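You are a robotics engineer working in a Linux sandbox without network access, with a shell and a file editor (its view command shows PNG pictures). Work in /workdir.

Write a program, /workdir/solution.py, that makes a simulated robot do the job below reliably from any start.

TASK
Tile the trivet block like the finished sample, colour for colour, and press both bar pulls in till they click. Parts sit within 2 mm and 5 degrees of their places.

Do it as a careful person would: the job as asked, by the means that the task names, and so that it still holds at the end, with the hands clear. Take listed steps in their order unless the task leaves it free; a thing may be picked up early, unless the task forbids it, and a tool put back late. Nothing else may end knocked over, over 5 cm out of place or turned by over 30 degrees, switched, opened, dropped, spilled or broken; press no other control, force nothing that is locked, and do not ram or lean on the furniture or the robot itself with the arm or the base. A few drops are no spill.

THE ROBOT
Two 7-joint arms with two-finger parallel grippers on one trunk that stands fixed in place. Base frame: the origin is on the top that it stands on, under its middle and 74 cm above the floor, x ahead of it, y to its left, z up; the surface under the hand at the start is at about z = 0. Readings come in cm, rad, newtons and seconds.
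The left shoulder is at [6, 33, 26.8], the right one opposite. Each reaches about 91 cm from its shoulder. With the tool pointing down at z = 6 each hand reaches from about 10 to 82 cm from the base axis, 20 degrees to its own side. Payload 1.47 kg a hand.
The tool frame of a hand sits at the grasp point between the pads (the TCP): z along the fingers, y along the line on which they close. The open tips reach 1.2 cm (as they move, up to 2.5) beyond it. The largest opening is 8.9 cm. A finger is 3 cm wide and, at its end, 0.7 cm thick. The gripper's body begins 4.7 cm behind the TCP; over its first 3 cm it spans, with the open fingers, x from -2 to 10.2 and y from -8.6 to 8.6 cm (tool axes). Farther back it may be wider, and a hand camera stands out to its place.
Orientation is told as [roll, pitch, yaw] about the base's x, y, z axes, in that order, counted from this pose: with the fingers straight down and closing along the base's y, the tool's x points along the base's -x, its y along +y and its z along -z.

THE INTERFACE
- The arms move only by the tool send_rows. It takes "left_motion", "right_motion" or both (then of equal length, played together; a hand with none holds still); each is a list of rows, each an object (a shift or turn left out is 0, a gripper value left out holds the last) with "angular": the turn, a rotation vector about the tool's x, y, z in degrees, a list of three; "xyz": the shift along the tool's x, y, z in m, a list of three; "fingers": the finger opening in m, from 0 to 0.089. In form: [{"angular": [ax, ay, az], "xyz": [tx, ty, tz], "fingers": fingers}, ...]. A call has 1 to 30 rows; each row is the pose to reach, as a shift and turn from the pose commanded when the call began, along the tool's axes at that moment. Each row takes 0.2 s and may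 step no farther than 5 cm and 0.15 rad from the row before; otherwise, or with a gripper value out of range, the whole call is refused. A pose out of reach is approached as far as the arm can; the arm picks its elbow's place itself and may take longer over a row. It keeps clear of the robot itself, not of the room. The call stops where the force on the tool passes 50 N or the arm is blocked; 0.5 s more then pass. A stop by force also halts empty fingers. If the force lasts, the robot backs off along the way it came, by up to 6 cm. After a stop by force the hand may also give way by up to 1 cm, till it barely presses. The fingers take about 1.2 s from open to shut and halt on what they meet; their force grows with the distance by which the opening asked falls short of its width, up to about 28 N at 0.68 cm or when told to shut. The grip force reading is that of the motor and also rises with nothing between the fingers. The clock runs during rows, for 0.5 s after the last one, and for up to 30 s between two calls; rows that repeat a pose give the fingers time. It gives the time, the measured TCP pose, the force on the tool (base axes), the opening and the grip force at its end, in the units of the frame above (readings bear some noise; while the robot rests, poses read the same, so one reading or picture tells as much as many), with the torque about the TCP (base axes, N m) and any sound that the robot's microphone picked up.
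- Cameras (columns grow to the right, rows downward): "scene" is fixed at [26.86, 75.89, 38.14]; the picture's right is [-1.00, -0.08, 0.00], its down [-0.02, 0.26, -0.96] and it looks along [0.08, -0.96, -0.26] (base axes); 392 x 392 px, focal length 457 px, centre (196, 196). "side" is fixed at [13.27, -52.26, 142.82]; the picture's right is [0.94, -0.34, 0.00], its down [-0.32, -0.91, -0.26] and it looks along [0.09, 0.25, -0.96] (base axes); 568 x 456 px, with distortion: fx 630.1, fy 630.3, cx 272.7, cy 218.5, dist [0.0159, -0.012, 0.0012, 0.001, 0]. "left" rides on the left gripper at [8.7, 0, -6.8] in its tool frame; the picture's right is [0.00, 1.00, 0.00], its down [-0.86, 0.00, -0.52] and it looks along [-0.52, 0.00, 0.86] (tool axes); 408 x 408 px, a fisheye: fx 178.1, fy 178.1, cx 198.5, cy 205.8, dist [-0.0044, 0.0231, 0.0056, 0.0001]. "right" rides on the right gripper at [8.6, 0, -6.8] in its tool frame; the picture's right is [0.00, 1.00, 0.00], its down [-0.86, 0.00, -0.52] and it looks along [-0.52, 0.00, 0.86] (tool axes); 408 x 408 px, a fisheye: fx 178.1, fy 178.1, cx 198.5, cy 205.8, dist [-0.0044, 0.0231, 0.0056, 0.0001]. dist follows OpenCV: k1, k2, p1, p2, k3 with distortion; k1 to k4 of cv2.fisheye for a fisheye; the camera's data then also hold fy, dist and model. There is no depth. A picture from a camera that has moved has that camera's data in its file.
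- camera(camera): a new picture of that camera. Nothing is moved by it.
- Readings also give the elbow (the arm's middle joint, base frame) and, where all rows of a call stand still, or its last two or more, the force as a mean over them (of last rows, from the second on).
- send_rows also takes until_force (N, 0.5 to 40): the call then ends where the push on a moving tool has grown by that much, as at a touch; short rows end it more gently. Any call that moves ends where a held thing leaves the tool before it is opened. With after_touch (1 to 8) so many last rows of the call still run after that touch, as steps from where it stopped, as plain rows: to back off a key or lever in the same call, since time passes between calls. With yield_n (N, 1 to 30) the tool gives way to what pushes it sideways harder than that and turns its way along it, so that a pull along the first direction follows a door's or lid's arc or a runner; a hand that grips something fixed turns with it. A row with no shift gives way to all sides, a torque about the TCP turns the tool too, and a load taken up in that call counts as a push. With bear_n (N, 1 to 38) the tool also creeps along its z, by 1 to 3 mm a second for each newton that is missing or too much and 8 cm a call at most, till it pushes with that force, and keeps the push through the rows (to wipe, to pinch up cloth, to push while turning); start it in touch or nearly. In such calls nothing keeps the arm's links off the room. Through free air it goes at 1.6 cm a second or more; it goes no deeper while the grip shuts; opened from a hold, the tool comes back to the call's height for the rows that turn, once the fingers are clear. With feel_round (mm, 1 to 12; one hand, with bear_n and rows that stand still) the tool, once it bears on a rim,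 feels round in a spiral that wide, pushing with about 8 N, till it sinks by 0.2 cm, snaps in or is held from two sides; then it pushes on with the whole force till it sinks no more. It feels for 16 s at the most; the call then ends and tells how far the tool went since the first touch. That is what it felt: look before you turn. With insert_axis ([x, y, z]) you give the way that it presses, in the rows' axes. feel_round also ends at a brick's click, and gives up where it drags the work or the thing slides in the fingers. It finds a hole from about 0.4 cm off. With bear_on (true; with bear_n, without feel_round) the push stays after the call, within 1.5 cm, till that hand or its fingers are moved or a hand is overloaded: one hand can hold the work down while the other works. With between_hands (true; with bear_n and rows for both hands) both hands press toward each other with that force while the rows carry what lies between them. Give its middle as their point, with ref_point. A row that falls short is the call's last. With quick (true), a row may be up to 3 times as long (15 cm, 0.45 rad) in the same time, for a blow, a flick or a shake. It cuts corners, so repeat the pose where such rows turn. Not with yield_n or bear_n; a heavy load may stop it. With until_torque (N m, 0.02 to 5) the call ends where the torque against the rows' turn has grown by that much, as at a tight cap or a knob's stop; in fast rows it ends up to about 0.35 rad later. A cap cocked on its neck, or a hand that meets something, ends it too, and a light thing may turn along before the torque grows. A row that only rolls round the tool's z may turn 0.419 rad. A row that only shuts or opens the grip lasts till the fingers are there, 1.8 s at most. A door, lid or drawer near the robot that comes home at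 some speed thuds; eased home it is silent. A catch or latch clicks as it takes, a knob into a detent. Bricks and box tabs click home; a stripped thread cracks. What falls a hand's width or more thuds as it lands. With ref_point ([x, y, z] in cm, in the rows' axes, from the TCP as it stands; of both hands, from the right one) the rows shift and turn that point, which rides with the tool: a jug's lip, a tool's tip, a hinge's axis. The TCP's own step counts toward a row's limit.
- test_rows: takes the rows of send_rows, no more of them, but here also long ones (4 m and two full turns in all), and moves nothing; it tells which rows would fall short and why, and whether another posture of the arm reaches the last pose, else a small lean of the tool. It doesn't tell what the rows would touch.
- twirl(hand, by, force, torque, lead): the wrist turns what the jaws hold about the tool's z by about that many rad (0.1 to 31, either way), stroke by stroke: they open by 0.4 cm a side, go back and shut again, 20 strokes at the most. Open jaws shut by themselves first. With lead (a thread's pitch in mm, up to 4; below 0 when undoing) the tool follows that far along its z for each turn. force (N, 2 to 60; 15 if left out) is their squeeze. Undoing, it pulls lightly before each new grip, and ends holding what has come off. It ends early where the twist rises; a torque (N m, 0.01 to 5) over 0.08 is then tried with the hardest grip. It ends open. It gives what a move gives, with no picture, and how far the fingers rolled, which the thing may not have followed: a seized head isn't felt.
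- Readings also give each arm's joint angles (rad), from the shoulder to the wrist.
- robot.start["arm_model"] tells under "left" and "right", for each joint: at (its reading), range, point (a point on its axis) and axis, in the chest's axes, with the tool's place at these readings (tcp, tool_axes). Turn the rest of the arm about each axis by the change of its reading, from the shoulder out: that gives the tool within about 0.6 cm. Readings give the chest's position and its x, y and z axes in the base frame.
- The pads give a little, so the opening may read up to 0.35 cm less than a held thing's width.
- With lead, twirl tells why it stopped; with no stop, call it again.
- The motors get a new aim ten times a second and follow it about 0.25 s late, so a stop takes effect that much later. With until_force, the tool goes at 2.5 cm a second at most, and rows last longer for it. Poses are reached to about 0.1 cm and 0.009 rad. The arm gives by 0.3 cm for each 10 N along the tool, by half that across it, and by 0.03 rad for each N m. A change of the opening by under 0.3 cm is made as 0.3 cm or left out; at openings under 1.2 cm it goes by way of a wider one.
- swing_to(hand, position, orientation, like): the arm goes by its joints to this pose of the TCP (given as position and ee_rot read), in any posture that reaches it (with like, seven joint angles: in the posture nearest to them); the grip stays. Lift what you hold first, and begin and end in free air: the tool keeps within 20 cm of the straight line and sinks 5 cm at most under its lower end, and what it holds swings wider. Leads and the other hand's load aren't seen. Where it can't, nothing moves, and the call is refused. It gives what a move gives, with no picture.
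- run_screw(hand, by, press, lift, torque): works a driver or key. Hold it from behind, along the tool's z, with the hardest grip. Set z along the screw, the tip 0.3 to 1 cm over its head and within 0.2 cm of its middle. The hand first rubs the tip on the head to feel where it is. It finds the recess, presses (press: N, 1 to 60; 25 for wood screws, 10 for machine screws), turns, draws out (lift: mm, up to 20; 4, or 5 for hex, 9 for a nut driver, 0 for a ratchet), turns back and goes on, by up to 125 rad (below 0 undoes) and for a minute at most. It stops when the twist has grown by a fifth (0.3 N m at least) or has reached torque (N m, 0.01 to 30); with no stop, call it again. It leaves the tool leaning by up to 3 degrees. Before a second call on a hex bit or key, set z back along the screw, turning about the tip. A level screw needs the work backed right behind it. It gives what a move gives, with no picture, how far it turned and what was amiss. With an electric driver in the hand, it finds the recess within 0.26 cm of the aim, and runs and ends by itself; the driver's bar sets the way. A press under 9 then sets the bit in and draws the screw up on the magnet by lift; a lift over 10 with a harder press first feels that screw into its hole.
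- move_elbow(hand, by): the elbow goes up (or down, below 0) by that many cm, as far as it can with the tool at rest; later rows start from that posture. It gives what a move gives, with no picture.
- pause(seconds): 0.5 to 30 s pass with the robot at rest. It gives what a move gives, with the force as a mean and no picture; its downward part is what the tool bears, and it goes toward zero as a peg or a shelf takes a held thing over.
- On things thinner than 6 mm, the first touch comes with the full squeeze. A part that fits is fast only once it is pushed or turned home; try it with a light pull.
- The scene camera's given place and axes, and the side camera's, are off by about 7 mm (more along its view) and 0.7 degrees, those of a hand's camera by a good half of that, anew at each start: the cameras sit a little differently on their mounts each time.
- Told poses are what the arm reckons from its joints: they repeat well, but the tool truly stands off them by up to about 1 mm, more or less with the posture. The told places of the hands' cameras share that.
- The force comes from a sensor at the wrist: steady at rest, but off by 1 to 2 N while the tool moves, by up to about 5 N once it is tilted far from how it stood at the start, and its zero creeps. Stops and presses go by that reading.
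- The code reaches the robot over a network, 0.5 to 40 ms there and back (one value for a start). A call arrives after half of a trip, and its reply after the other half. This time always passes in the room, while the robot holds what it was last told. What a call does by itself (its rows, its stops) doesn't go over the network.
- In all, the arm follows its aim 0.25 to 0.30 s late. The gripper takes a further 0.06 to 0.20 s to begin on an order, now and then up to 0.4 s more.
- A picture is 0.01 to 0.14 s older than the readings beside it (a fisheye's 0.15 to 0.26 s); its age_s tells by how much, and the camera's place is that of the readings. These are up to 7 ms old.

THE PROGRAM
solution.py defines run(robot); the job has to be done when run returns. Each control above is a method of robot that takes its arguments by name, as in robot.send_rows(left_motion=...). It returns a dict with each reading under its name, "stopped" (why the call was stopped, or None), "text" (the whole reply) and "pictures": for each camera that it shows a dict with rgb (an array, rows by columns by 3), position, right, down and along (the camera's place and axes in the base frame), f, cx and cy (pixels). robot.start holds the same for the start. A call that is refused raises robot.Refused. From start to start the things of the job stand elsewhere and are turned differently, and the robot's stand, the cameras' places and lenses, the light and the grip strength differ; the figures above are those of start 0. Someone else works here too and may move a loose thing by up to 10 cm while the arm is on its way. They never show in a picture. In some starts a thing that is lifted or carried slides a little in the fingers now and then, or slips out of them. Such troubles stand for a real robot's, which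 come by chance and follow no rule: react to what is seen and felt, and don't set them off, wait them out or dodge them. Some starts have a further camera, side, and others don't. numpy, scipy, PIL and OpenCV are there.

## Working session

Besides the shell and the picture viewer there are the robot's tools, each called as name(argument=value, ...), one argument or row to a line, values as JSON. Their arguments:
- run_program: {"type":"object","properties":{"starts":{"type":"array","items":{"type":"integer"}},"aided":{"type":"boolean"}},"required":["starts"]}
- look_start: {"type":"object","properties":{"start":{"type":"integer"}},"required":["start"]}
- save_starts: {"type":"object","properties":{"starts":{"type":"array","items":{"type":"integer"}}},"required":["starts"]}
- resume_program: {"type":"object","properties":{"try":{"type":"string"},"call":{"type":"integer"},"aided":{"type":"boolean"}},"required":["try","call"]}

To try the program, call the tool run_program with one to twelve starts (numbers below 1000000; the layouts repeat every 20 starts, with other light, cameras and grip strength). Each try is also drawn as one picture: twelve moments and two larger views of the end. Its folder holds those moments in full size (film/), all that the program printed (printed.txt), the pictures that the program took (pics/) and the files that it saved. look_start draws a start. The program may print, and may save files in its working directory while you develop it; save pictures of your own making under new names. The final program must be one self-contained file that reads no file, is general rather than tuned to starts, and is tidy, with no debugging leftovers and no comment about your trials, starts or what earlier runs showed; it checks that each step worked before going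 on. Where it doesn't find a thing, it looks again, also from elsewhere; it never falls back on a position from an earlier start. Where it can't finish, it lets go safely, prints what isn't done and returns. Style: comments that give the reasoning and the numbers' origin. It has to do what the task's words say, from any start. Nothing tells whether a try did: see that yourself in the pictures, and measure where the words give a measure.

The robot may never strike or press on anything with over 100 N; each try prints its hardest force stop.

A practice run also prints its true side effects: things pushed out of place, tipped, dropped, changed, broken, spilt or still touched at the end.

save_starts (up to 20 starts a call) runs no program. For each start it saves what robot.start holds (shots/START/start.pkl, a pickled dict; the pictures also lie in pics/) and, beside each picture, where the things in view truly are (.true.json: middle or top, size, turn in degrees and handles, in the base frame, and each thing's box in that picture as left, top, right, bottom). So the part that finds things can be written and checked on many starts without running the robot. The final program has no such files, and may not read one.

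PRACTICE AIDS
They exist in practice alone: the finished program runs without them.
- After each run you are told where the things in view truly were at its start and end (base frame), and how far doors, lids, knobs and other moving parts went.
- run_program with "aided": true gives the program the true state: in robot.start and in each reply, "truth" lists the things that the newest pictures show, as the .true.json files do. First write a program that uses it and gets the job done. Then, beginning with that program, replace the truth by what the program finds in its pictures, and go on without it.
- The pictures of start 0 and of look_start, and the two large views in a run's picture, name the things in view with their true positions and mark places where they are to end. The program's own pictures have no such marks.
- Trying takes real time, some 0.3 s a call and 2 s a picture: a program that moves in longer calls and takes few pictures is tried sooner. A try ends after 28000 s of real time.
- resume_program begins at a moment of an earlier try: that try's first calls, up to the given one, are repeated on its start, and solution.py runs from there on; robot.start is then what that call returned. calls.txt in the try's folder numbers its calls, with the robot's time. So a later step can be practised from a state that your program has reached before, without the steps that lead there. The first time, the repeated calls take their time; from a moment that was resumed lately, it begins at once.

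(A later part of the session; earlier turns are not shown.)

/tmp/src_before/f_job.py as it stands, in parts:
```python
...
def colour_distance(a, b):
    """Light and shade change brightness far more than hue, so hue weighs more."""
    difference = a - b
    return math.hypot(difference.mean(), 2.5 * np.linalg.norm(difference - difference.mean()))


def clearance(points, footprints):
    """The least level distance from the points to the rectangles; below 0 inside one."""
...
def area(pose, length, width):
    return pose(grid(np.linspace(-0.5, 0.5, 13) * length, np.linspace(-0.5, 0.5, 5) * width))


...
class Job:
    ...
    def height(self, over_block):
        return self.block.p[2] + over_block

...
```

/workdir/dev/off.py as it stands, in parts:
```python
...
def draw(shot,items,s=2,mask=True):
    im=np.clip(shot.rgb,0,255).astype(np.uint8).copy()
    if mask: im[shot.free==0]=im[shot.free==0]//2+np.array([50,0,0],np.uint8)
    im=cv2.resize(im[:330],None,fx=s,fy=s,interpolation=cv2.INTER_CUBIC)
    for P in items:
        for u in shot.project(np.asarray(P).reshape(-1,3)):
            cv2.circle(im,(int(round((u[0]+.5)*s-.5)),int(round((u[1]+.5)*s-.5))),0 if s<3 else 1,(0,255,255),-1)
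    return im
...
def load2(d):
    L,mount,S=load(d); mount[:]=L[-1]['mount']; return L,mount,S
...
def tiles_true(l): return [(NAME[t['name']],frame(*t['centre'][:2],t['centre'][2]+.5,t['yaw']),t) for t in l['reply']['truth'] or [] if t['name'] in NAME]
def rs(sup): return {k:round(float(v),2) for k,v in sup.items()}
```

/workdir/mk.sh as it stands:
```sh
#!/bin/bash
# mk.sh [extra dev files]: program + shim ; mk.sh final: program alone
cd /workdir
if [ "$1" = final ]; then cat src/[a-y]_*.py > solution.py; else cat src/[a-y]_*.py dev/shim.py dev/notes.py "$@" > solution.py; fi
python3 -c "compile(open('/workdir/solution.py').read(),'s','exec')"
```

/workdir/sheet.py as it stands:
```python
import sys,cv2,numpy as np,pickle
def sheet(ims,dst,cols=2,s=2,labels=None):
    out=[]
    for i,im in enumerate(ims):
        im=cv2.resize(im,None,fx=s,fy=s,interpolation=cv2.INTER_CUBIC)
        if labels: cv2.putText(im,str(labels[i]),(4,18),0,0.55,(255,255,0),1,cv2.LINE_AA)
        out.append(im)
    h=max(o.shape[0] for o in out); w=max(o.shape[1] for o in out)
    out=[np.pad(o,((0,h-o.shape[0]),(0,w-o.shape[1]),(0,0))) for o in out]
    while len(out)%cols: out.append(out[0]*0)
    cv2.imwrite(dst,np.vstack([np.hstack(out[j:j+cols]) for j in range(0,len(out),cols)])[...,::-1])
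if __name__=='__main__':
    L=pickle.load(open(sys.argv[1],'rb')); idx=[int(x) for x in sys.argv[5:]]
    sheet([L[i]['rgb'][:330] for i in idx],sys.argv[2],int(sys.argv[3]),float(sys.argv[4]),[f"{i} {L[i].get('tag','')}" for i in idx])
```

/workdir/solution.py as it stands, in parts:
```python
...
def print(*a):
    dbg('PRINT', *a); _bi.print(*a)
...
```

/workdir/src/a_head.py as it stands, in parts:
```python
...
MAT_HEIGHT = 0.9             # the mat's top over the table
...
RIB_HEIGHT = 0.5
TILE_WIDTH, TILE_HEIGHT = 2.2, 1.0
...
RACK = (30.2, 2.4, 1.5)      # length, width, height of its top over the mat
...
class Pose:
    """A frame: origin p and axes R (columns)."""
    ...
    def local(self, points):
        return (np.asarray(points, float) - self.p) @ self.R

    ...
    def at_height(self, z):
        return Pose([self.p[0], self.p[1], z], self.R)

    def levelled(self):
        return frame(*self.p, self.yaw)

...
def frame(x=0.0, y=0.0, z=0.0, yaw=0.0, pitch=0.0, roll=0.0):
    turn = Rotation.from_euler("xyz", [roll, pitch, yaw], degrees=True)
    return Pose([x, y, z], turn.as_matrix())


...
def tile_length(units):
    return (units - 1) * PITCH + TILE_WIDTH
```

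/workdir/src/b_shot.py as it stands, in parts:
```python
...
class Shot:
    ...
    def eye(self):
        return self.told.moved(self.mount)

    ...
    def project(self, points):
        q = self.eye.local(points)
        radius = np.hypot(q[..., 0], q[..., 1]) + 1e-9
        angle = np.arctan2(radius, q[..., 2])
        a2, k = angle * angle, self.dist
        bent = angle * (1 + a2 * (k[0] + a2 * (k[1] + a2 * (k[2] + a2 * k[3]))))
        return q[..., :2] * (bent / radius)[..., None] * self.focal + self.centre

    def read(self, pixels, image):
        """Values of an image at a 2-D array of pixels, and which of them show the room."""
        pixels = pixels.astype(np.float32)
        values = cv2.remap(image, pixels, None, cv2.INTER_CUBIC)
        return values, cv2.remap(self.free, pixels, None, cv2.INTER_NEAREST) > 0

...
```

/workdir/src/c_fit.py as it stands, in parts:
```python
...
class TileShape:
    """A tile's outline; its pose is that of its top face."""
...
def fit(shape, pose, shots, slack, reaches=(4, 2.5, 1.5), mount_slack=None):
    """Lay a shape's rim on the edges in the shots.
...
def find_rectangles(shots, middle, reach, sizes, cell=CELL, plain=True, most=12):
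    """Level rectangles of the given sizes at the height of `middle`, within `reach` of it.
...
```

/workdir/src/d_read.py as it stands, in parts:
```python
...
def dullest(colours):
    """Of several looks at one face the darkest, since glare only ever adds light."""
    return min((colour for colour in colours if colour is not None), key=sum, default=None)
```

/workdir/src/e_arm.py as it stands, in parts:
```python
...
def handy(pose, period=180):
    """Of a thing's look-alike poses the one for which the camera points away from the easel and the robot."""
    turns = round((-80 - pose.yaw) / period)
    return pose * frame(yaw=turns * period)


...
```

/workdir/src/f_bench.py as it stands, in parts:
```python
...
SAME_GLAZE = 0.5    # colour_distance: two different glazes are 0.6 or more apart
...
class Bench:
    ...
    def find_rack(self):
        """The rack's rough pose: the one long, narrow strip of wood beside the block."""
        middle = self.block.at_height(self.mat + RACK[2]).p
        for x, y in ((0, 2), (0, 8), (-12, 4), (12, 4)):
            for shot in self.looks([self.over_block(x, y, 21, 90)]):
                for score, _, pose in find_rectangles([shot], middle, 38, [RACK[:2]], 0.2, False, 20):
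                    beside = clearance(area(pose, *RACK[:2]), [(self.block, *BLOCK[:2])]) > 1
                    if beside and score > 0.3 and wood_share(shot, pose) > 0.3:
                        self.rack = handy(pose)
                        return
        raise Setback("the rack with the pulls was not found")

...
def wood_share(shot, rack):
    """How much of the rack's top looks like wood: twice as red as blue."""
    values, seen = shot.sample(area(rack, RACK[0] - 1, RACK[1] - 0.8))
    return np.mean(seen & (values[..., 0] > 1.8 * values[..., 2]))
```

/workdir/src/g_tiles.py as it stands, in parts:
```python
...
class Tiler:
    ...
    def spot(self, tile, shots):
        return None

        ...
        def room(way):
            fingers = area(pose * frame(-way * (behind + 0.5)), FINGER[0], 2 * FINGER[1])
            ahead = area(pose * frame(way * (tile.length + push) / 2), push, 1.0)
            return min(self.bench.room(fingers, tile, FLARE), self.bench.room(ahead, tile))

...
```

```bash
cd /workdir && ls -la src runs | head -50 && wc -l src/*.py solution.py && ./mk.sh && python3 -c "import solution; print('ok')" && rm -f dbg.txt && grep -n "def spot" -A3 src/g_tiles.py && tail -30 src/i_run.py
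```

```text
runs:
total 84
drwxr-xr-x 21 agent agent 4096 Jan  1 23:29 .
drwxr-xr-x  9 agent agent 4096 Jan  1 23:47 ..
drwxr-xr-x  4 agent agent 4096 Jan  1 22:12 002_start0
drwxr-xr-x  4 agent agent 4096 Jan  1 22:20 003_start0
drwxr-xr-x  4 agent agent 4096 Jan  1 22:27 004_start0
drwxr-xr-x  4 agent agent 4096 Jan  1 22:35 005_start1
drwxr-xr-x  4 agent agent 4096 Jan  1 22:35 005_start11
drwxr-xr-x  4 agent agent 4096 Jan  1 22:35 005_start12
drwxr-xr-x  4 agent agent 4096 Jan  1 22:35 005_start2
drwxr-xr-x  4 agent agent 4096 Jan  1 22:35 005_start3
drwxr-xr-x  4 agent agent 4096 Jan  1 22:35 005_start5
drwxr-xr-x  4 agent agent 4096 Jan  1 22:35 005_start7
drwxr-xr-x  4 agent agent 4096 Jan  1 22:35 005_start8
drwxr-xr-x  3 agent agent 4096 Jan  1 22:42 006_start1
drwxr-xr-x  4 agent agent 4096 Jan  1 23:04 007_start15
drwxr-xr-x  4 agent agent 4096 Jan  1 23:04 007_start2
drwxr-xr-x  4 agent agent 4096 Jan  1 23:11 007_start4
drwxr-xr-x  4 agent agent 4096 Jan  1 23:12 007_start7
drwxr-xr-x  4 agent agent 4096 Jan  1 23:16 008_start0
drwxr-xr-x  4 agent agent 4096 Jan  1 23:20 008_start3
drwxr-xr-x  4 agent agent 4096 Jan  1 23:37 009_start0

src:
total 92
drwxr-xr-x 2 agent agent  4096 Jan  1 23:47 .
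drwxr-xr-x 9 agent agent  4096 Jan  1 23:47 ..
-rw-r--r-- 1 agent agent  4297 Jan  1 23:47 a_head.py
-rw-r--r-- 1 agent agent  5010 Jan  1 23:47 b_shot.py
-rw-r--r-- 1 agent agent  9065 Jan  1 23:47 c_fit.py
-rw-r--r-- 1 agent agent  5379 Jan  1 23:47 d_read.py
-rw-r--r-- 1 agent agent  5318 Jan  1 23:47 e_arm.py
-rw-r--r-- 1 agent agent 13817 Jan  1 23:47 f_bench.py
-rw-r--r-- 1 agent agent 10801 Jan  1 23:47 g_tiles.py
-rw-r--r-- 1 agent agent  5262 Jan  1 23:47 h_pulls.py
-rw-r--r-- 1 agent agent  1382 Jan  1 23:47 i_run.py
   121 src/a_head.py
    99 src/b_shot.py
   185 src/c_fit.py
   111 src/d_read.py
   124 src/e_arm.py
   275 src/f_bench.py
   229 src/g_tiles.py
   114 src/h_pulls.py
    45 src/i_run.py
  1398 solution.py
  2701 total
ok
69:    def spot(self, tile, shots):
70-        return None
71-
72-    # ---- taking it up
def survey(bench):
    def read_colours(shift):
        bench.read_sample(shift)
        bench.take_stock(shift)

    persist(bench.calibrate, (), (), ())
    persist(bench.find_rack, (), ())
    persist(read_colours, (0,), (4,), (-4,))    # from other places the glare falls elsewhere


def lay_tiles(bench):
    # Every other row first: with no neighbours in the fingers' way, those tiles go down all the way in hand.
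    tiler = Tiler(bench)
    for pocket in sorted(bench.pockets, key=lambda pocket: (pocket.row % 2, pocket.row)):
        tiler.lay(pocket)
    for pocket in bench.doubtful_pockets():
        pocket.filled = False
        tiler.lay(pocket)


def run(robot):
    bench = Bench(robot)
    left = Arm(robot, "left")
    left.follow(frame(30, 42, max(left.pose.p[2], 30)))    # out of the way, ahead of its own shoulder
    survey(bench)
    lay_tiles(bench)
    fitter = PullFitter(bench)
    for end in (-1, 1):
        fitter.fit(end)
    bench.arm.follow(bench.arm.pose.at_height(28))
```

```bash
cd /workdir && python3 - <<'E'
p='src/g_tiles.py'; s=open(p).read()
a='''    def spot(self, tile, shots):
        return None
'''
b='''    def spot(self, tile, shots):
        """The pose of a stray tile of this length and colour in shots from a few sides, or None.

        One shot gives the direction to it; its height and lean come from all together."""
        bench = self.bench
        guesses = []
        for shot, level in product(shots, np.linspace(bench.mat + TILE_HEIGHT, bench.height(2), 4)):
            for score, _, pose in find_rectangles([shot], shot.eye.at_height(level).p, 13,
                                                  [(tile.length, TILE_WIDTH)], most=6):
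                colour = shot.colour(pose, tile.length)
                if colour is not None and colour_distance(colour, tile.colour) < 2 * SAME_GLAZE:
                    guesses.append((score, pose))
        best = (0.6, None)
        for _, pose in sorted(guesses, key=lambda guess: -guess[0])[:40]:
            pose, support = fit(tile.shape, pose, shots, (0.5, 0.5, 1, 12, 12, 5), (6, 4, 2.5, 1.5))
            colour = dullest(shot.colour(pose, tile.length) for shot in shots)
            # Another tile's top, or a piece of it, is not it; nor is anything inside the block.
            free = bench.room(area(pose * frame(z=-0.5), tile.length - 1, 1.0)[6:7], tile) > 0
            if free and len(support) == 4 and colour is not None and colour_distance(colour, tile.colour) < SAME_GLAZE:
                score = (np.mean(list(support.values())) + min(support.values())) / 2
                best = max(best, (score, pose), key=lambda hit: hit[0])
        return best[1] and self.settled(best[1])

    def settled(self, pose):
        """A nearly level tile lies flat on the table, the mat, a tile, the block or its ribs, at a known height."""
        bench = self.bench
        floors = [bench.mat - MAT_HEIGHT, bench.mat, bench.mat + TILE_HEIGHT,
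                  *(bench.height(z) for z in (0, RIB_HEIGHT, TILE_HEIGHT))]
        top = min((floor + TILE_HEIGHT for floor in floors), key=lambda z: abs(z - pose.p[2]))
        return pose.levelled().at_height(top) if pose.tilt < 5 and abs(top - pose.p[2]) < 0.25 else pose
'''
assert a in s; open(p,'w').write(s.replace(a,b))
E
cd dev; cat > o14.py <<'E'
from off import *
for d in ('007_start15','007_start7','007_start2','007_start4','008_start0','008_start3'):
    L,mount,S=load2(d); b=Pose(*L[-1]['block']); sh=S(0)
    H=find_rectangles([sh],b.p+[0,0,-1.5],38,[RACK[:2]],0.2,False,20)
    H=[h for h in H if clearance(area(h[2],30,2.4),[(b,30,16)])>1]
    print(d,[(round(h[0],2),b.local(h[2].p)[:2].round(1).tolist(),round(h[2].yaw),round(float(wood_share(sh,h[2])),2)) for h in H[:4]])
E
python3 o14.py; cd ..; ./mk.sh
```

```text
007_start15 [(0.48, [0.1, 14.2], -91, 0.97)]
007_start7 [(0.44, [0.0, 14.0], -89, 0.97), (0.27, [-2.6, 13.8], -88, 0.85)]
007_start2 [(0.44, [-0.0, 14.0], -89, 0.97), (0.29, [-2.6, 13.8], -88, 0.83), (0.28, [-11.2, 13.8], -89, 0.51)]
007_start4 [(0.47, [-0.0, 14.0], -89, 0.95), (0.29, [7.2, 23.8], -95, 0.72), (0.27, [4.6, 24.0], -94, 0.85)]
008_start0 [(0.47, [0.0, 14.2], -89, 0.97), (0.32, [-18.8, 13.8], -88, 0.38), (0.28, [11.4, 14.0], -91, 0.62)]
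008_start3 [(0.51, [0.1, 14.2], -89, 0.98)]
```

```bash
cd /workdir && sed -i 's/score > 0.3 and wood_share(shot, pose) > 0.3/score > 0.35 and wood_share(shot, pose) > 0.6/' src/f_bench.py && ./mk.sh
```

```text
(no output)
```

run_program(
  starts=[2,6,9,10],
  aided=true,
)

```text
start 2: the program ran to its end; ended at 557 s after 335 calls; force stops 0; side effects: none; picture: runs/010_start2/film.png
truly, at the start (base frame, cm): trivet block middle [27.0, -20.1, 2.6], turned -90.0 degrees; long tile middle [23.9, -44.1, 1.4], turned -89.0 degrees; square tile middle [23.9, -53.5, 1.4], turned -90.0 degrees; long tile middle [24.1, 3.9, 1.4], turned -92.0 degrees; square tile middle [24.2, 13.3, 1.4], turned -90.0 degrees; medium tile middle [29.4, -42.8, 1.4], turned -92.0 degrees; short tile middle [29.4, -52.2, 1.4], turned -91.0 degrees; medium tile middle [29.6, 2.6, 1.4], turned -88.0 degrees; short tile middle [29.6, 12.0, 1.4], turned -90.0 degrees; medium tile middle [34.9, -42.8, 1.4], turned -88.0 degrees; short tile middle [34.9, -52.2, 1.4], turned -92.0 degrees; medium tile middle [35.1, 2.6, 1.4], turned -89.0 degrees; short tile middle [35.1, 12.0, 1.4], turned -91.0 degrees; medium tile middle [40.4, -42.9, 1.4], turned -88.0 degrees; short tile middle [40.4, -52.3, 1.4], turned -91.0 degrees; medium tile middle [40.6, 2.5, 1.4], turned -92.0 degrees
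truly, at the end (base frame, cm): trivet block middle [26.9, -20.1, 2.6], turned -91.0 degrees; long tile middle [24.3, -20.1, 4.4], turned -91.0 degrees; square tile middle [27.0, -11.1, 4.4], turned -91.0 degrees; long tile middle [29.6, -15.0, 4.4], turned -91.0 degrees; square tile middle [29.5, -21.5, 4.4], turned -91.0 degrees; medium tile middle [21.8, -13.6, 4.4], turned -91.0 degrees; short tile middle [26.8, -27.9, 4.4], turned -91.0 degrees; medium tile middle [27.0, -16.2, 4.4], turned -91.0 degrees; short tile middle [21.7, -20.1, 4.4], turned -91.0 degrees; medium tile middle [29.4, -26.7, 4.4], turned -90.0 degrees; short tile middle [24.2, -27.9, 4.4], turned -91.0 degrees; medium tile middle [32.2, -18.9, 4.4], turned -91.0 degrees; short tile middle [32.2, -12.4, 4.4], turned -91.0 degrees; medium tile middle [32.0, -26.7, 4.4], turned -90.0 degrees; short tile middle [26.9, -22.8, 4.4], turned -91.0 degrees; medium tile middle [21.6, -26.6, 4.4], turned -91.0 degrees

start 6: the program ran to its end; ended at 563 s after 336 calls; force stops 0; side effects: none; picture: runs/010_start6/film.png
truly, at the start (base frame, cm): trivet block middle [27.5, -22.0, 2.6], turned -90.0 degrees; long tile middle [24.5, -46.0, 1.4], turned -89.0 degrees; square tile middle [24.5, -55.4, 1.4], turned -90.0 degrees; long tile middle [24.5, 2.0, 1.4], turned -92.0 degrees; square tile middle [24.5, 11.4, 1.4], turned -90.0 degrees; medium tile middle [30.0, -44.7, 1.4], turned -92.0 degrees; short tile middle [30.0, -54.1, 1.4], turned -91.0 degrees; medium tile middle [30.0, 0.7, 1.4], turned -88.0 degrees; short tile middle [30.0, 10.1, 1.4], turned -90.0 degrees; medium tile middle [35.5, -44.7, 1.4], turned -88.0 degrees; short tile middle [35.5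, -54.1, 1.4], turned -92.0 degrees; medium tile middle [35.5, 0.7, 1.4], turned -89.0 degrees; short tile middle [35.5, 10.1, 1.4], turned -91.0 degrees; medium tile middle [41.0, -44.7, 1.4], turned -88.0 degrees; short tile middle [41.0, -54.1, 1.4], turned -91.0 degrees; medium tile middle [41.0, 0.7, 1.4], turned -92.0 degrees
truly, at the end (base frame, cm): trivet block middle [27.5, -22.0, 2.6], turned -90.0 degrees; long tile middle [24.9, -22.0, 4.4], turned -90.0 degrees; square tile middle [27.5, -12.9, 4.4], turned -90.0 degrees; long tile middle [30.1, -16.8, 4.4], turned -90.0 degrees; square tile middle [30.1, -23.3, 4.4], turned -90.0 degrees; medium tile middle [30.1, -28.5, 4.4], turned -90.0 degrees; short tile middle [27.5, -29.8, 4.4], turned -90.0 degrees; medium tile middle [22.3, -28.5, 4.4], turned -90.0 degrees; short tile middle [24.9, -29.8, 4.4], turned -89.0 degrees; medium tile middle [22.3, -15.5, 4.4], turned -90.0 degrees; short tile middle [22.4, -22.0, 4.4], turned -90.0 degrees; medium tile middle [32.8, -20.6, 4.4], turned -90.0 degrees; short tile middle [27.5, -24.6, 4.4], turned -90.0 degrees; medium tile middle [27.5, -18.1, 4.4], turned -90.0 degrees; short tile middle [32.7, -14.2, 4.4], turned -90.0 degrees; medium tile middle [32.7, -28.5, 4.4], turned -90.0 degrees

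start 9: the program ran to its end; ended at 535 s after 324 calls; force stops 0; side effects: none; picture: runs/010_start9/film.png
truly, at the start (base frame, cm): trivet block middle [27.5, -22.0, 2.6], turned -90.0 degrees; long tile middle [24.5, -46.0, 1.4], turned -89.0 degrees; square tile middle [24.5, -55.4, 1.4], turned -90.0 degrees; long tile middle [24.5, 2.0, 1.4], turned -92.0 degrees; square tile middle [24.5, 11.4, 1.4], turned -90.0 degrees; medium tile middle [30.0, -44.7, 1.4], turned -92.0 degrees; short tile middle [30.0, -54.1, 1.4], turned -91.0 degrees; medium tile middle [30.0, 0.7, 1.4], turned -88.0 degrees; short tile middle [30.0, 10.1, 1.4], turned -90.0 degrees; medium tile middle [35.5, -44.7, 1.4], turned -88.0 degrees; short tile middle [35.5, -54.1, 1.4], turned -92.0 degrees; medium tile middle [35.5, 0.7, 1.4], turned -89.0 degrees; short tile middle [35.5, 10.1, 1.4], turned -91.0 degrees; medium tile middle [41.0, -44.7, 1.4], turned -88.0 degrees; short tile middle [41.0, -54.1, 1.4], turned -91.0 degrees; medium tile middle [41.0, 0.7, 1.4], turned -92.0 degrees
truly, at the end (base frame, cm): trivet block middle [27.6, -21.9, 2.6], turned -90.0 degrees; long tile middle [25.0, -21.9, 4.4], turned -90.0 degrees; square tile middle [27.6, -12.8, 4.4], turned -90.0 degrees; long tile middle [30.2, -16.7, 4.4], turned -91.0 degrees; square tile middle [30.2, -23.2, 4.4], turned -90.0 degrees; medium tile middle [22.4, -15.4, 4.4], turned -90.0 degrees; short tile middle [27.6, -29.7, 4.4], turned -90.0 degrees; medium tile middle [27.6, -18.1, 4.4], turned -90.0 degrees; short tile middle [22.4, -21.9, 4.4], turned -90.0 degrees; medium tile middle [30.2, -28.5, 4.4], turned -90.0 degrees; short tile middle [25.0, -29.7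, 4.4], turned -90.0 degrees; medium tile middle [32.8, -20.6, 4.4], turned -90.0 degrees; short tile middle [32.8, -14.1, 4.4], turned -90.0 degrees; medium tile middle [22.4, -28.5, 4.4], turned -90.0 degrees; short tile middle [27.6, -24.6, 4.4], turned -90.0 degrees; medium tile middle [32.8, -28.5, 4.4], turned -90.0 degrees
a pull: the arm does not reach there

start 10: the program ran to its end; ended at 505 s after 305 calls; force stops 0; side effects: none; picture: runs/010_start10/film.png
truly, at the start (base frame, cm): trivet block middle [27.5, -22.0, 2.6], turned -90.0 degrees; long tile middle [24.5, -46.0, 1.4], turned -89.0 degrees; square tile middle [24.5, -55.4, 1.4], turned -90.0 degrees; long tile middle [24.5, 2.0, 1.4], turned -92.0 degrees; square tile middle [24.5, 11.4, 1.4], turned -90.0 degrees; medium tile middle [30.0, -44.7, 1.4], turned -92.0 degrees; short tile middle [30.0, -54.1, 1.4], turned -91.0 degrees; medium tile middle [30.0, 0.7, 1.4], turned -88.0 degrees; short tile middle [30.0, 10.1, 1.4], turned -90.0 degrees; medium tile middle [35.5, -44.7, 1.4], turned -88.0 degrees; short tile middle [35.5, -54.1, 1.4], turned -92.0 degrees; medium tile middle [35.5, 0.7, 1.4], turned -89.0 degrees; short tile middle [35.5, 10.1, 1.4], turned -91.0 degrees; medium tile middle [41.0, -44.7, 1.4], turned -88.0 degrees; short tile middle [41.0, -54.1, 1.4], turned -91.0 degrees; medium tile middle [41.0, 0.7, 1.4], turned -92.0 degrees
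truly, at the end (base frame, cm): trivet block middle [27.5, -22.0, 2.6], turned -90.0 degrees; long tile middle [24.9, -22.0, 4.4], turned -90.0 degrees; square tile middle [27.6, -12.9, 4.4], turned -90.0 degrees; long tile middle [30.1, -16.8, 4.4], turned -90.0 degrees; square tile middle [30.1, -23.3, 4.4], turned -91.0 degrees; medium tile middle [22.4, -15.5, 4.4], turned -90.0 degrees; short tile middle [27.5, -29.8, 4.4], turned -90.0 degrees; medium tile middle [27.6, -18.1, 4.4], turned -90.0 degrees; short tile middle [22.3, -22.0, 4.4], turned -90.0 degrees; medium tile middle [30.1, -28.5, 4.4], turned -90.0 degrees; short tile middle [24.9, -29.7, 4.4], turned -90.0 degrees; medium tile middle [32.7, -20.7, 4.4], turned -90.0 degrees; short tile middle [32.8, -14.2, 4.4], turned -90.0 degrees; medium tile middle [32.8, -28.5, 4.4], turned -90.0 degrees; short tile middle [27.5, -24.6, 4.4], turned -90.0 degrees; medium tile middle [22.3, -28.5, 4.4], turned -90.0 degrees
```

```bash
cd /workdir && for s in 2 6 9 10; do echo "== $s"; grep -v '^ *[0-9.]* ---  *the\|   sight True\|   pick True\|   held\|blockcheck \[\|let_go\|feel -*0.0[0-4]' runs/010_start$s/dbg.txt | cut -c1-330; done
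```

```text
== 2
  26.8 block ([ 27.   -20.01   3.86] y-90.1 t0.0) [ 0.29  0.66  0.2   0.3  -0.22 -0.37] [3, 2, 3, 2, 4, 2, 1, 3, 2, 2, 4, 1, 3, 2, 3, 3] [([27.0, -20.1, 2.6], -90.0)]
  31.4 rack ([-0.02 14.   -1.5 ] y0.9 t0.0)
  51.2 match True 16 [0.13 0.06 0.13 0.08 0.07 0.23 0.14 0.04 0.18 0.12 0.23 0.06 0.25 0.07 0.01 0.11]
 174.8    sight False 26 ([ 40.31 -52.14   1.86] y-91.3 t0.0) err [-0.09  0.16 -0.04] dyaw -0.3 tilt 0
 179.8    SEARCH 29 ([32.15 13.36 -2.  ] y-0.6 t0.0) err [-0.09  0.12 -0.04] dyaw 0.3 tilt 0
 395.4    MEND ([24.15 11.46  9.25] y-90.1 t0.1) [33.5, -29.9, 37.79]
 448.3 doubtful []
 448.3 --- pull -1 call 282
 450.5    bar 54 ([-8.59 14.48  1.65] y0.5 t0.0) guess ([-8.52 13.87  1.65] y0.9 t0.0)
 459.0    bar held ([-0.02  0.   -1.5 ] y0.0 t0.0) 1.16
 467.0    bar touch ([26.89 -7.07  9.74] y0.2 t0.1) 1.23
 471.2    FEEL ['t: 471.2', "right joints allow a turn about the tool's z of: [5.411, -1.571]", 'the right tool went since the first touch: [0.07, -0.11, -1.1]', 'stopped in row 8 (right hand): it sank and bears again, or is held from two sides; the commanded pose is now the measured one']
 471.2    STOPPED stopped in row 8 (right hand): it sank and bears again, or is held from two sides; the commanded pose is now the measured one
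 471.2    bear {'bear_n': 10.0, 'feel_round': 4.0} ([26.94 -7.15  8.64] y-0.3 t0.7) [-0.1, -0.3, 1.3]
 473.7    inserted ([ 0.14  0.   -1.5 ] y0.0 t0.0)
 481.3    feel 0.19
 483.5    bear {'bear_n': 14.0} ([27.07 -6.86 10.25] y-89.9 t0.4) [-4.5, -1.6, 15.5]
 485.7    bear {'bear_n': 20.0} ([27.07 -6.81 10.24] y-89.9 t0.5) [-6.4, -1.5, 19.8]
 487.8    HEARD ['heard: snap'] 'snap'
 487.8    bear {'bear_n': 26.0} ([27.   -7.01 10.14] y-89.9 t0.1) [-8.3, -8.8, 25.9]
 492.3    feel 0.08
 493.4 --- pull 1 call 307
 496.2    bar 56 ([ 8.63 14.45  1.65] y0.8 t0.0) guess ([ 8.48 14.13  1.65] y0.9 t0.0)
 504.7    bar held ([-0.02  0.   -1.5 ] y0.0 t0.0) 1.20
 514.9    bar touch ([ 27.06 -32.93   9.63] y-0.2 t0.5) 1.12
 532.4    FEEL ['t: 532.4', "right joints allow a turn about the tool's z of: [6.283, -0.698]", 'the right tool went since the first touch: [-0.32, 0.25, -0.34]']
 532.4    bear {'bear_n': 10.0, 'feel_round': 4.0} ([ 26.76 -32.7    8.39] y-1.1 t0.3) [-1.9, -1.6, 7.9]
 535.8    inserted ([-0.08  0.   -1.5 ] y0.0 t0.0)
 543.6    feel 0.20
 545.8    bear {'bear_n': 14.0} ([ 27.09 -32.95  10.22] y-90.1 t0.3) [-5.1, 1.1, 15.7]
 548.0    bear {'bear_n': 20.0} ([ 27.1  -32.98  10.21] y-90.2 t0.2) [-7.4, 1.3, 21.2]
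 550.1    HEARD ['heard: snap'] 'snap'
 550.1    bear {'bear_n': 26.0} ([ 27.01 -32.88  10.14] y-90.2 t0.5) [-11.9, 2.7, 26.1]
 554.7    feel 0.07
 557.3 END calls 335 pics 58 cpu 9.10
== 6
  26.2    feel -0.07
  26.2 block ([ 27.49 -22.03   3.83] y-90.0 t0.0) [ 0.31 -0.22 -0.78  0.16 -0.14  0.31] [3, 2, 3, 2, 4, 2, 1, 3, 2, 2, 4, 1, 3, 2, 3, 3] [([27.5, -22.0, 2.6], -90.0)]
  30.8 rack ([-0.  14.2 -1.5] y0.8 t0.0)
  50.8 match True 16 [0.07 0.2  0.18 0.08 0.08 0.2  0.16 0.09 0.19 0.11 0.25 0.22 0.05 0.13 0.19 0.07]
 409.8    sight False 46 ([ 29.92 -44.68   1.83] y-91.9 t0.0) err [-0.08  0.02 -0.07] dyaw 0.1 tilt 0
 414.8    SEARCH 49 ([22.7   2.5  -1.99] y-1.6 t5.7) err [-0.01 -0.03 -0.06] dyaw 0.4 tilt 0
 422.3    pick False ([ 0.01  0.   -1.62] y0.0 t0.0) 3.80 2.20 err [-0.04 -0.05 -0.03] dyaw -0.6 tilt 0
 422.3    SET ASIDE
 435.6    sight False 50 ([ 24.42 -46.18   1.83] y-88.9 t0.0) err [ 0.02 -0.08 -0.07] dyaw 0.1 tilt 0
 440.3    SEARCH 53 ([24.11 -3.12 -1.94] y1.3 t6.8) err [-0.03 -0.03 -0.01] dyaw 0.3 tilt 0
 447.7    pick False ([-0.12  0.   -1.68] y0.0 t0.0) 3.80 2.20 err [ 0.01  0.   -0.01] dyaw 0.2 tilt 0
 447.7    SET ASIDE
 483.9 doubtful []
 483.9 --- pull -1 call 296
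 486.1    bar 59 ([-8.55 14.54  1.65] y0.4 t0.0) guess ([-8.5  14.09  1.65] y0.8 t0.0)
 492.6    bar held ([-0.01  0.   -1.5 ] y0.0 t0.0) 1.16
 500.7    bar touch ([27.62 -9.13  9.68] y-0.3 t0.1) 1.20
 508.0    FEEL ['t: 508.0', "right joints allow a turn about the tool's z of: [5.236, -1.571]", 'the right tool went since the first touch: [-0.22, 0.11, 0.0]', 'stopped in row 8 (right hand): it sank and bears again, or is held from two sides; the commanded pose is now the measured one']
 508.0    STOPPED stopped in row 8 (right hand): it sank and bears again, or is held from two sides; the commanded pose is now the measured one
 508.0    bear {'bear_n': 10.0, 'feel_round': 4.0} ([27.38 -8.93  8.69] y-0.1 t1.0) [0.8, -0.5, 0.7]
 510.5    inserted ([-0.19  0.   -1.5 ] y0.0 t0.0)
 518.4    feel 0.18
 520.5    HEARD ['heard: snap'] 'snap'
 520.5    bear {'bear_n': 14.0} ([27.53 -9.05 10.13] y-90.1 t0.2) [-1.8, -5.3, 13.5]
 523.2    feel 0.07
 524.4 --- pull 1 call 316
 527.1    bar 61 ([ 8.54 14.51  1.65] y0.4 t0.0) guess ([ 8.5  14.31  1.65] y0.8 t0.0)
 532.7    bar held ([ 0.03  0.   -1.5 ] y0.0 t0.0) 1.16
 541.3    bar touch ([ 27.53 -34.93   8.65] y0.1 t0.3) 0.17
 543.8    inserted ([-0.02  0.   -1.5 ] y0.0 t0.0)
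 551.4    feel 0.20
 553.5    bear {'bear_n': 14.0} ([ 27.66 -34.94  10.22] y-90.0 t0.3) [-3.3, -0.2, 13.7]
 555.7    HEARD ['heard: snap'] 'snap'
 555.7    bear {'bear_n': 20.0} ([ 27.57 -34.89  10.14] y-90.1 t0.3) [-7.0, 1.9, 20.3]
 560.2    feel 0.07
 562.6 END calls 336 pics 63 cpu 11.36
== 9
  27.3    feel -0.08
  27.3 block ([ 27.5  -22.06   3.82] y-90.0 t0.0) [ 0.16  0.32  0.9   0.26 -0.06  0.13] [3, 2, 3, 2, 4, 2, 1, 3, 2, 2, 4, 1, 3, 2, 3, 3] [([27.5, -22.0, 2.6], -90.0)]
  31.9 rack ([ 0.01 14.   -1.5 ] y0.7 t0.0)
  51.8 match True 16 [0.11 0.15 0.06 0.09 0.05 0.14 0.25 0.04 0.17 0.22 0.19 0.15 0.17 0.15 0.1  0.13]
 424.8 doubtful []
 424.8 --- pull -1 call 263
 427.0    bar 51 ([-8.57 14.52  1.65] y0.8 t0.0) guess ([-8.49 13.89  1.65] y0.7 t0.0)
 432.6    bar held ([ 0.   0.  -1.5] y0.0 t0.0) 1.19
 443.3    bar touch ([27.38 -9.13  8.63] y0.5 t0.2) 0.16
 445.8    inserted ([ 0.16  0.   -1.5 ] y0.0 t0.0)
 453.3    feel 0.21
 455.5    bear {'bear_n': 14.0} ([27.57 -8.89 10.23] y-90.1 t0.4) [-3.4, -1.3, 14.4]
 457.6    bear {'bear_n': 20.0} ([27.57 -8.84 10.21] y-90.1 t0.4) [-3.4, -2.2, 18.9]
 459.8    bear {'bear_n': 26.0} ([27.55 -8.75 10.16] y-90.1 t0.5) [-7.0, -2.7, 25.8]
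 461.9    bear {'bear_n': 32.0} ([27.56 -8.72 10.14] y-90.1 t0.5) [-8.8, -5.2, 31.8]
 464.1    bear {'bear_n': 38.0} ([27.58 -8.69 10.15] y-90.1 t0.4) [-10.6, -7.6, 37.7]
 465.2    HEARD ['heard: snap'] 'snap'
 467.5    feel_height raised Setback('the arm does not reach there')
 467.5 PRINT a pull: the arm does not reach there
 473.1    feel 0.07
 475.2    bear {'bear_n': 14.0} ([27.55 -9.15 10.11] y-90.0 t0.1) [-1.9, -5.3, 14.1]
 477.4    bear {'bear_n': 20.0} ([27.56 -9.15 10.11] y-90.0 t0.2) [-3.5, -7.5, 19.5]
 479.5    bear {'bear_n': 26.0} ([27.57 -9.13 10.1 ] y-90.0 t0.2) [-5.2, -9.8, 25.1]
 481.7    bear {'bear_n': 32.0} ([27.58 -9.12 10.1 ] y-90.0 t0.2) [-6.8, -11.9, 30.6]
 483.8    bear {'bear_n': 38.0} ([27.6  -9.11 10.1 ] y-90.1 t0.3) [-9.5, -15.0, 38.8]
 487.7    feel 0.09
 488.9 --- pull 1 call 298
 491.6    bar 53 ([ 8.51 14.54  1.65] y0.4 t0.0) guess ([ 8.5  14.11  1.65] y0.7 t0.0)
 500.2    bar held ([-0.05  0.   -1.5 ] y0.0 t0.0) 1.15
 509.6    bar touch ([ 27.63 -34.97   8.74] y-0.2 t0.1) 0.27
 512.1    inserted ([-0.08  0.   -1.5 ] y0.0 t0.0)
 519.7    feel 0.20
 521.9    bear {'bear_n': 14.0} ([ 27.69 -34.97  10.21] y-90.3 t0.2) [-4.2, 0.1, 15.8]
 524.0    bear {'bear_n': 20.0} ([ 27.69 -35.01  10.21] y-90.4 t0.3) [-3.7, 0.5, 18.3]
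 526.2    bear {'bear_n': 26.0} ([ 27.68 -35.09  10.2 ] y-90.3 t0.2) [-6.0, 0.6, 24.0]
 528.4    HEARD ['heard: snap'] 'snap'
 528.4    bear {'bear_n': 32.0} ([ 27.64 -35.04  10.13] y-90.3 t0.3) [-10.4, 1.9, 31.1]
 532.8    feel 0.07
 535.3 END calls 324 pics 55 cpu 7.55
== 10
  26.4    feel -0.09
  26.4 block ([ 27.49 -22.01   3.81] y-90.1 t0.0) [ 0.11  0.01  0.   -0.1  -0.2   0.  ] [3, 2, 3, 2, 4, 2, 1, 3, 2, 2, 4, 1, 3, 2, 3, 3] [([27.5, -22.0, 2.6], -90.0)]
  31.1 rack ([-0.02 14.   -1.5 ] y0.8 t0.0)
  50.7 match True 17 [0.02 0.25 0.08 0.09 0.07 0.13 0.19 0.12 0.23 0.2  0.21 0.17 0.02 0.09 0.16 0.07]
 423.4 doubtful []
 423.4 --- pull -1 call 260
 425.6    bar 51 ([-8.62 14.54  1.65] y0.5 t0.0) guess ([-8.52 13.88  1.65] y0.8 t0.0)
 431.1    bar held ([ 0.08  0.   -1.5 ] y0.0 t0.0) 1.20
 442.6    bar touch ([27.33 -9.11  8.6 ] y-0.1 t0.4) 0.14
 445.1    inserted ([ 0.23  0.   -1.5 ] y0.0 t0.0)
 453.0    feel 0.22
 455.1    bear {'bear_n': 14.0} ([27.6  -8.84 10.22] y-90.2 t0.3) [-1.2, -0.6, 13.4]
 457.3    bear {'bear_n': 20.0} ([27.62 -8.8  10.21] y-90.1 t0.5) [-3.3, -1.3, 20.0]
 459.5    HEARD ['heard: snap'] 'snap'
 459.5    bear {'bear_n': 26.0} ([27.57 -8.95 10.13] y-90.1 t0.2) [-6.8, -7.3, 26.0]
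 463.9    feel 0.11
 465.1 --- pull 1 call 283
 467.8    bar 53 ([ 8.58 14.54  1.65] y0.3 t0.0) guess ([ 8.48 14.12  1.65] y0.8 t0.0)
 475.3    bar held ([-0.04  0.   -1.5 ] y0.0 t0.0) 1.17
 483.7    bar touch ([ 27.51 -34.93   8.68] y-0.3 t0.2) 0.22
 486.2    inserted ([-0.01  0.   -1.5 ] y0.0 t0.0)
 493.9    feel 0.21
 496.1    bear {'bear_n': 14.0} ([ 27.64 -34.91  10.23] y-90.0 t0.4) [-2.1, 0.6, 12.8]
 498.2    HEARD ['heard: snap'] 'snap'
 498.2    bear {'bear_n': 20.0} ([ 27.55 -34.87  10.11] y-90.0 t0.3) [-7.4, 2.3, 19.6]
 502.7    feel 0.10
 505.2 END calls 305 pics 55 cpu 7.47
```

View /workdir/runs/010_start9/film.png

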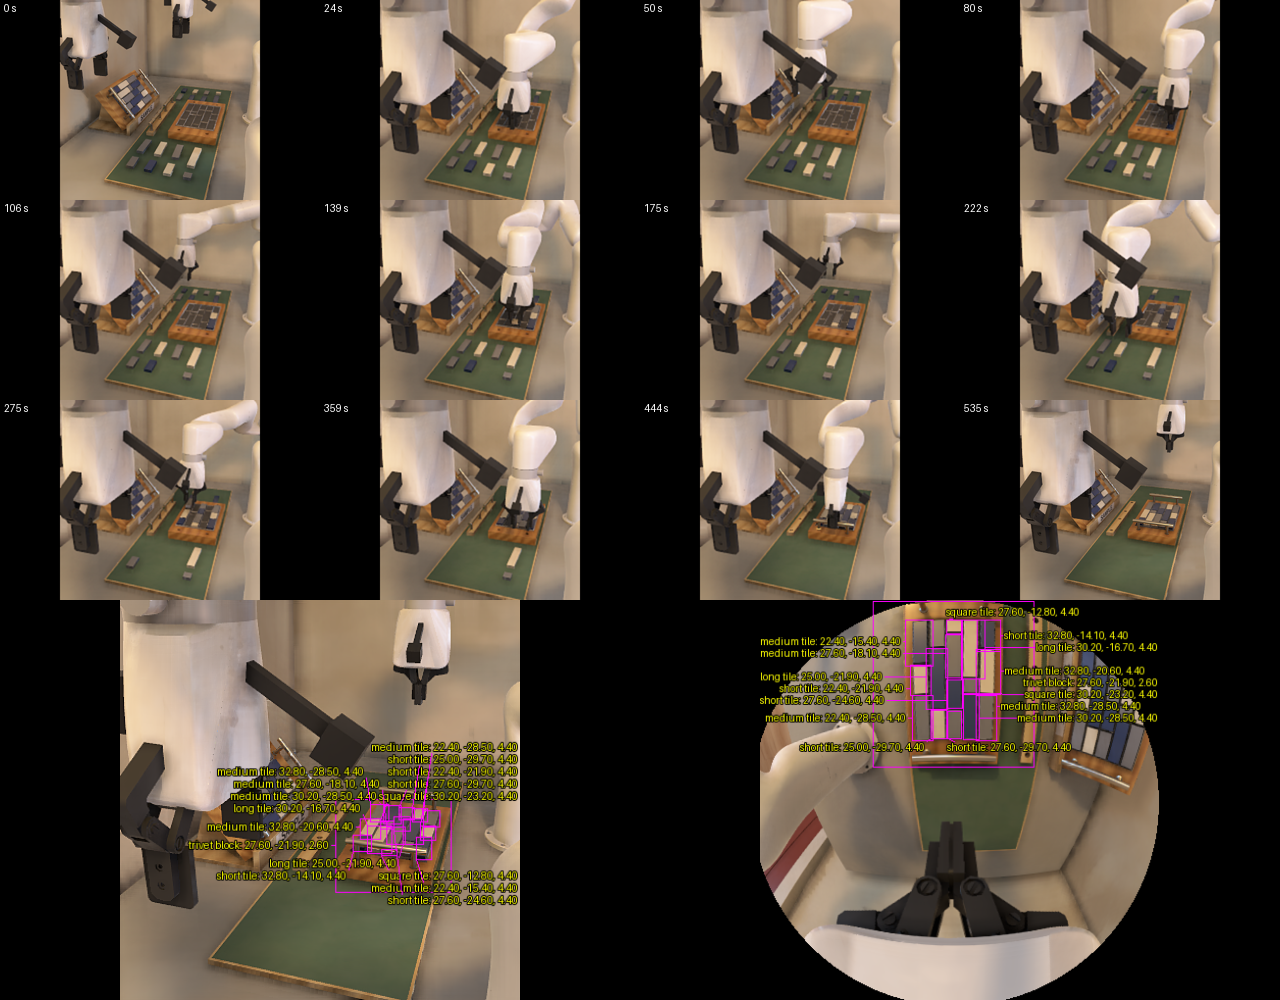

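```bash
cd /workdir/dev && cat > o15.py <<'E'
from off import *
ims=[];lab=[]
stats=[]
for d in ('010_start2','010_start6','010_start9','010_start10'):
    L,mount,S=load2(d)
    for i,l in enumerate(L):
        if l['tag']!='lay/sight': continue
        u,p,R,c=[t for t in l['tiles'] if t[5]][0][:4]
        pose=handy(Pose(p,R).levelled(),90 if u==1 else 180); sh=S(i); shape=TileShape(tile_length(u))
        f,sup=fit(shape,pose,[sh],(0.3,0.3,0,0,0,3),(5,2.5,1.5))
        v=list(sup.values()); stats.append((min(v),np.mean(v)))
        if min(v)<0.6:
            print(d,i,u,np.exp(c).round(),rs(sup))
            rim=shape.rim(f.local(sh.eye.p)); im=draw(sh,[f(rim[:,:3])],4,False)
            cx,cy=(sh.project(f.p)*4).astype(int); ims.append(np.clip(im[max(0,cy-230):cy+230,cx-130:cx+130]*1.5,0,255).astype(np.uint8)); lab.append(f'{d[4:]} {i}')
print(np.percentile(np.array(stats),[0,5,10,50],axis=0))
sheet(ims[:6],'/workdir/v/a.png',6,1,lab)
E
python3 o15.py
```

```text
010_start2 26 2 [44. 47. 56.] {0: 0.14, 1: 1.0, 2: 1.0, 3: 1.0}
010_start6 46 3 [50. 55. 67.] {0: 0.14, 1: 1.0, 2: 1.0, 3: 1.0}
010_start6 50 3 [50. 55. 67.] {0: 0.29, 1: 1.0, 2: 1.0, 3: 1.0}
[[0.143 0.786]
 [0.893 0.961]
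 [1.    1.   ]
 [1.    1.   ]]
```

View /workdir/v/a.png

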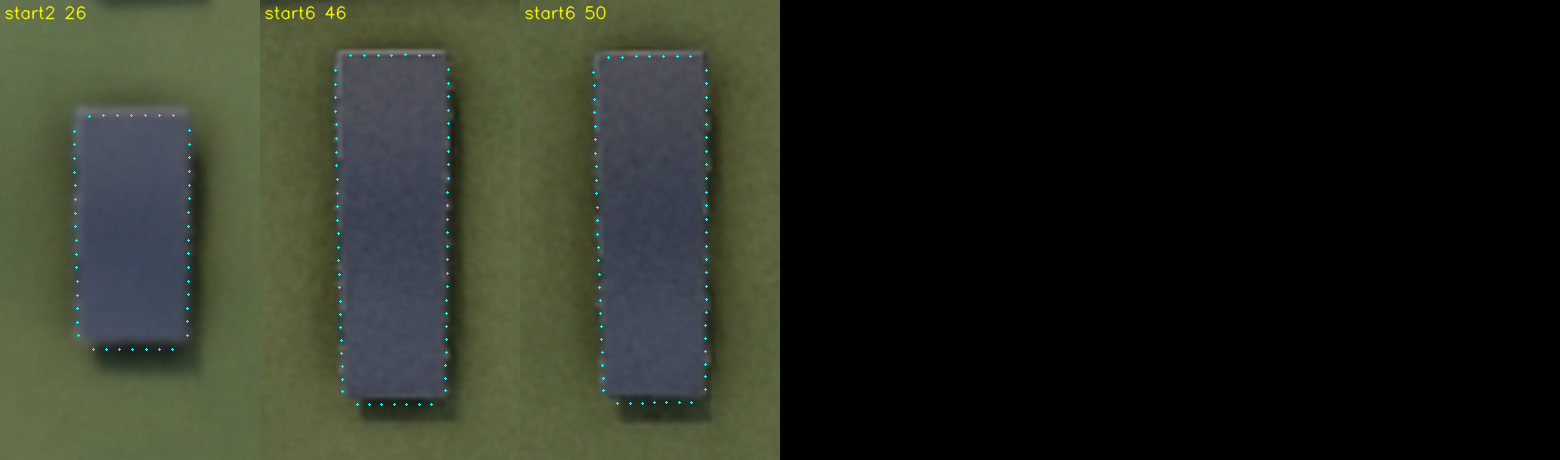

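```bash
cd /workdir/dev && cat > o16.py <<'E'
from off import *
cases=[]
for d in ('010_start2','010_start6','010_start9','010_start10'):
    L,mount,S=load2(d)
    for i,l in enumerate(L):
        if l['tag']!='lay/sight': continue
        u,p,R,c=[t for t in l['tiles'] if t[5]][0][:4]
        T=[t for t in tiles_true(l) if np.linalg.norm(t[1].p-p)<0.8]
        cases.append((d,i,u,handy(Pose(p,R).levelled(),90 if u==1 else 180),S(i),T[0][1] if T else None))
def op(k): return lambda shot: cv2.morphologyEx(shot.rgb,cv2.MORPH_OPEN,np.ones((k,k)))
def hue(w):
    def f(shot):
        m=shot.rgb.mean(2,keepdims=True); return shot.rgb-m*(1-1/w)
    return f
for name,f in (('raw',lambda s:s.rgb),('open3',op(3)),('open5',op(5)),('hue2',hue(2)),('hue3',hue(3))):
    TileShape.image=staticmethod(f); E=[];St=[]
    for d,i,u,pose,sh,T in cases:
      for off in ((0,0),(.15,.1),(-.15,-.1)):
        g,sup=fit(TileShape(tile_length(u)),pose*frame(*off),[sh],(0.3,0.3,0,0,0,3),(5,2.5,1.5)); v=list(sup.values()); St.append((min(v),np.mean(v)))
        if T: E.append((g.p-T.p)[:2])
    E=np.array(E); St=np.array(St); print(name,'mean',E.mean(0),'sd',E.std(0),'max',np.abs(E).max(0),'minsup',np.sort(St[:,0])[:12].round(2))
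E
python3 o16.py
```

```text
raw mean [-0.036 -0.015] sd [0.032 0.059] max [0.119 0.184] minsup [0.   0.14 0.14 0.14 0.14 0.29 0.29 0.29 0.86 0.86 0.86 1.  ]
open3 mean [-0.038 -0.006] sd [0.032 0.053] max [0.126 0.123] minsup [0.94 1.   1.   1.   1.   1.   1.   1.   1.   1.   1.   1.  ]
open5 mean [-0.039 -0.005] sd [0.032 0.053] max [0.127 0.124] minsup [1. 1. 1. 1. 1. 1. 1. 1. 1. 1. 1. 1.]
hue2 mean [-0.036 -0.017] sd [0.032 0.06 ] max [0.119 0.185] minsup [0.   0.   0.   0.14 0.14 0.14 0.14 0.29 0.29 0.29 0.29 0.86]
hue3 mean [-0.036 -0.016] sd [0.032 0.06 ] max [0.117 0.17 ] minsup [0.14 0.14 0.14 0.43 0.43 0.43 0.57 0.57 0.57 0.71 0.71 0.86]
```

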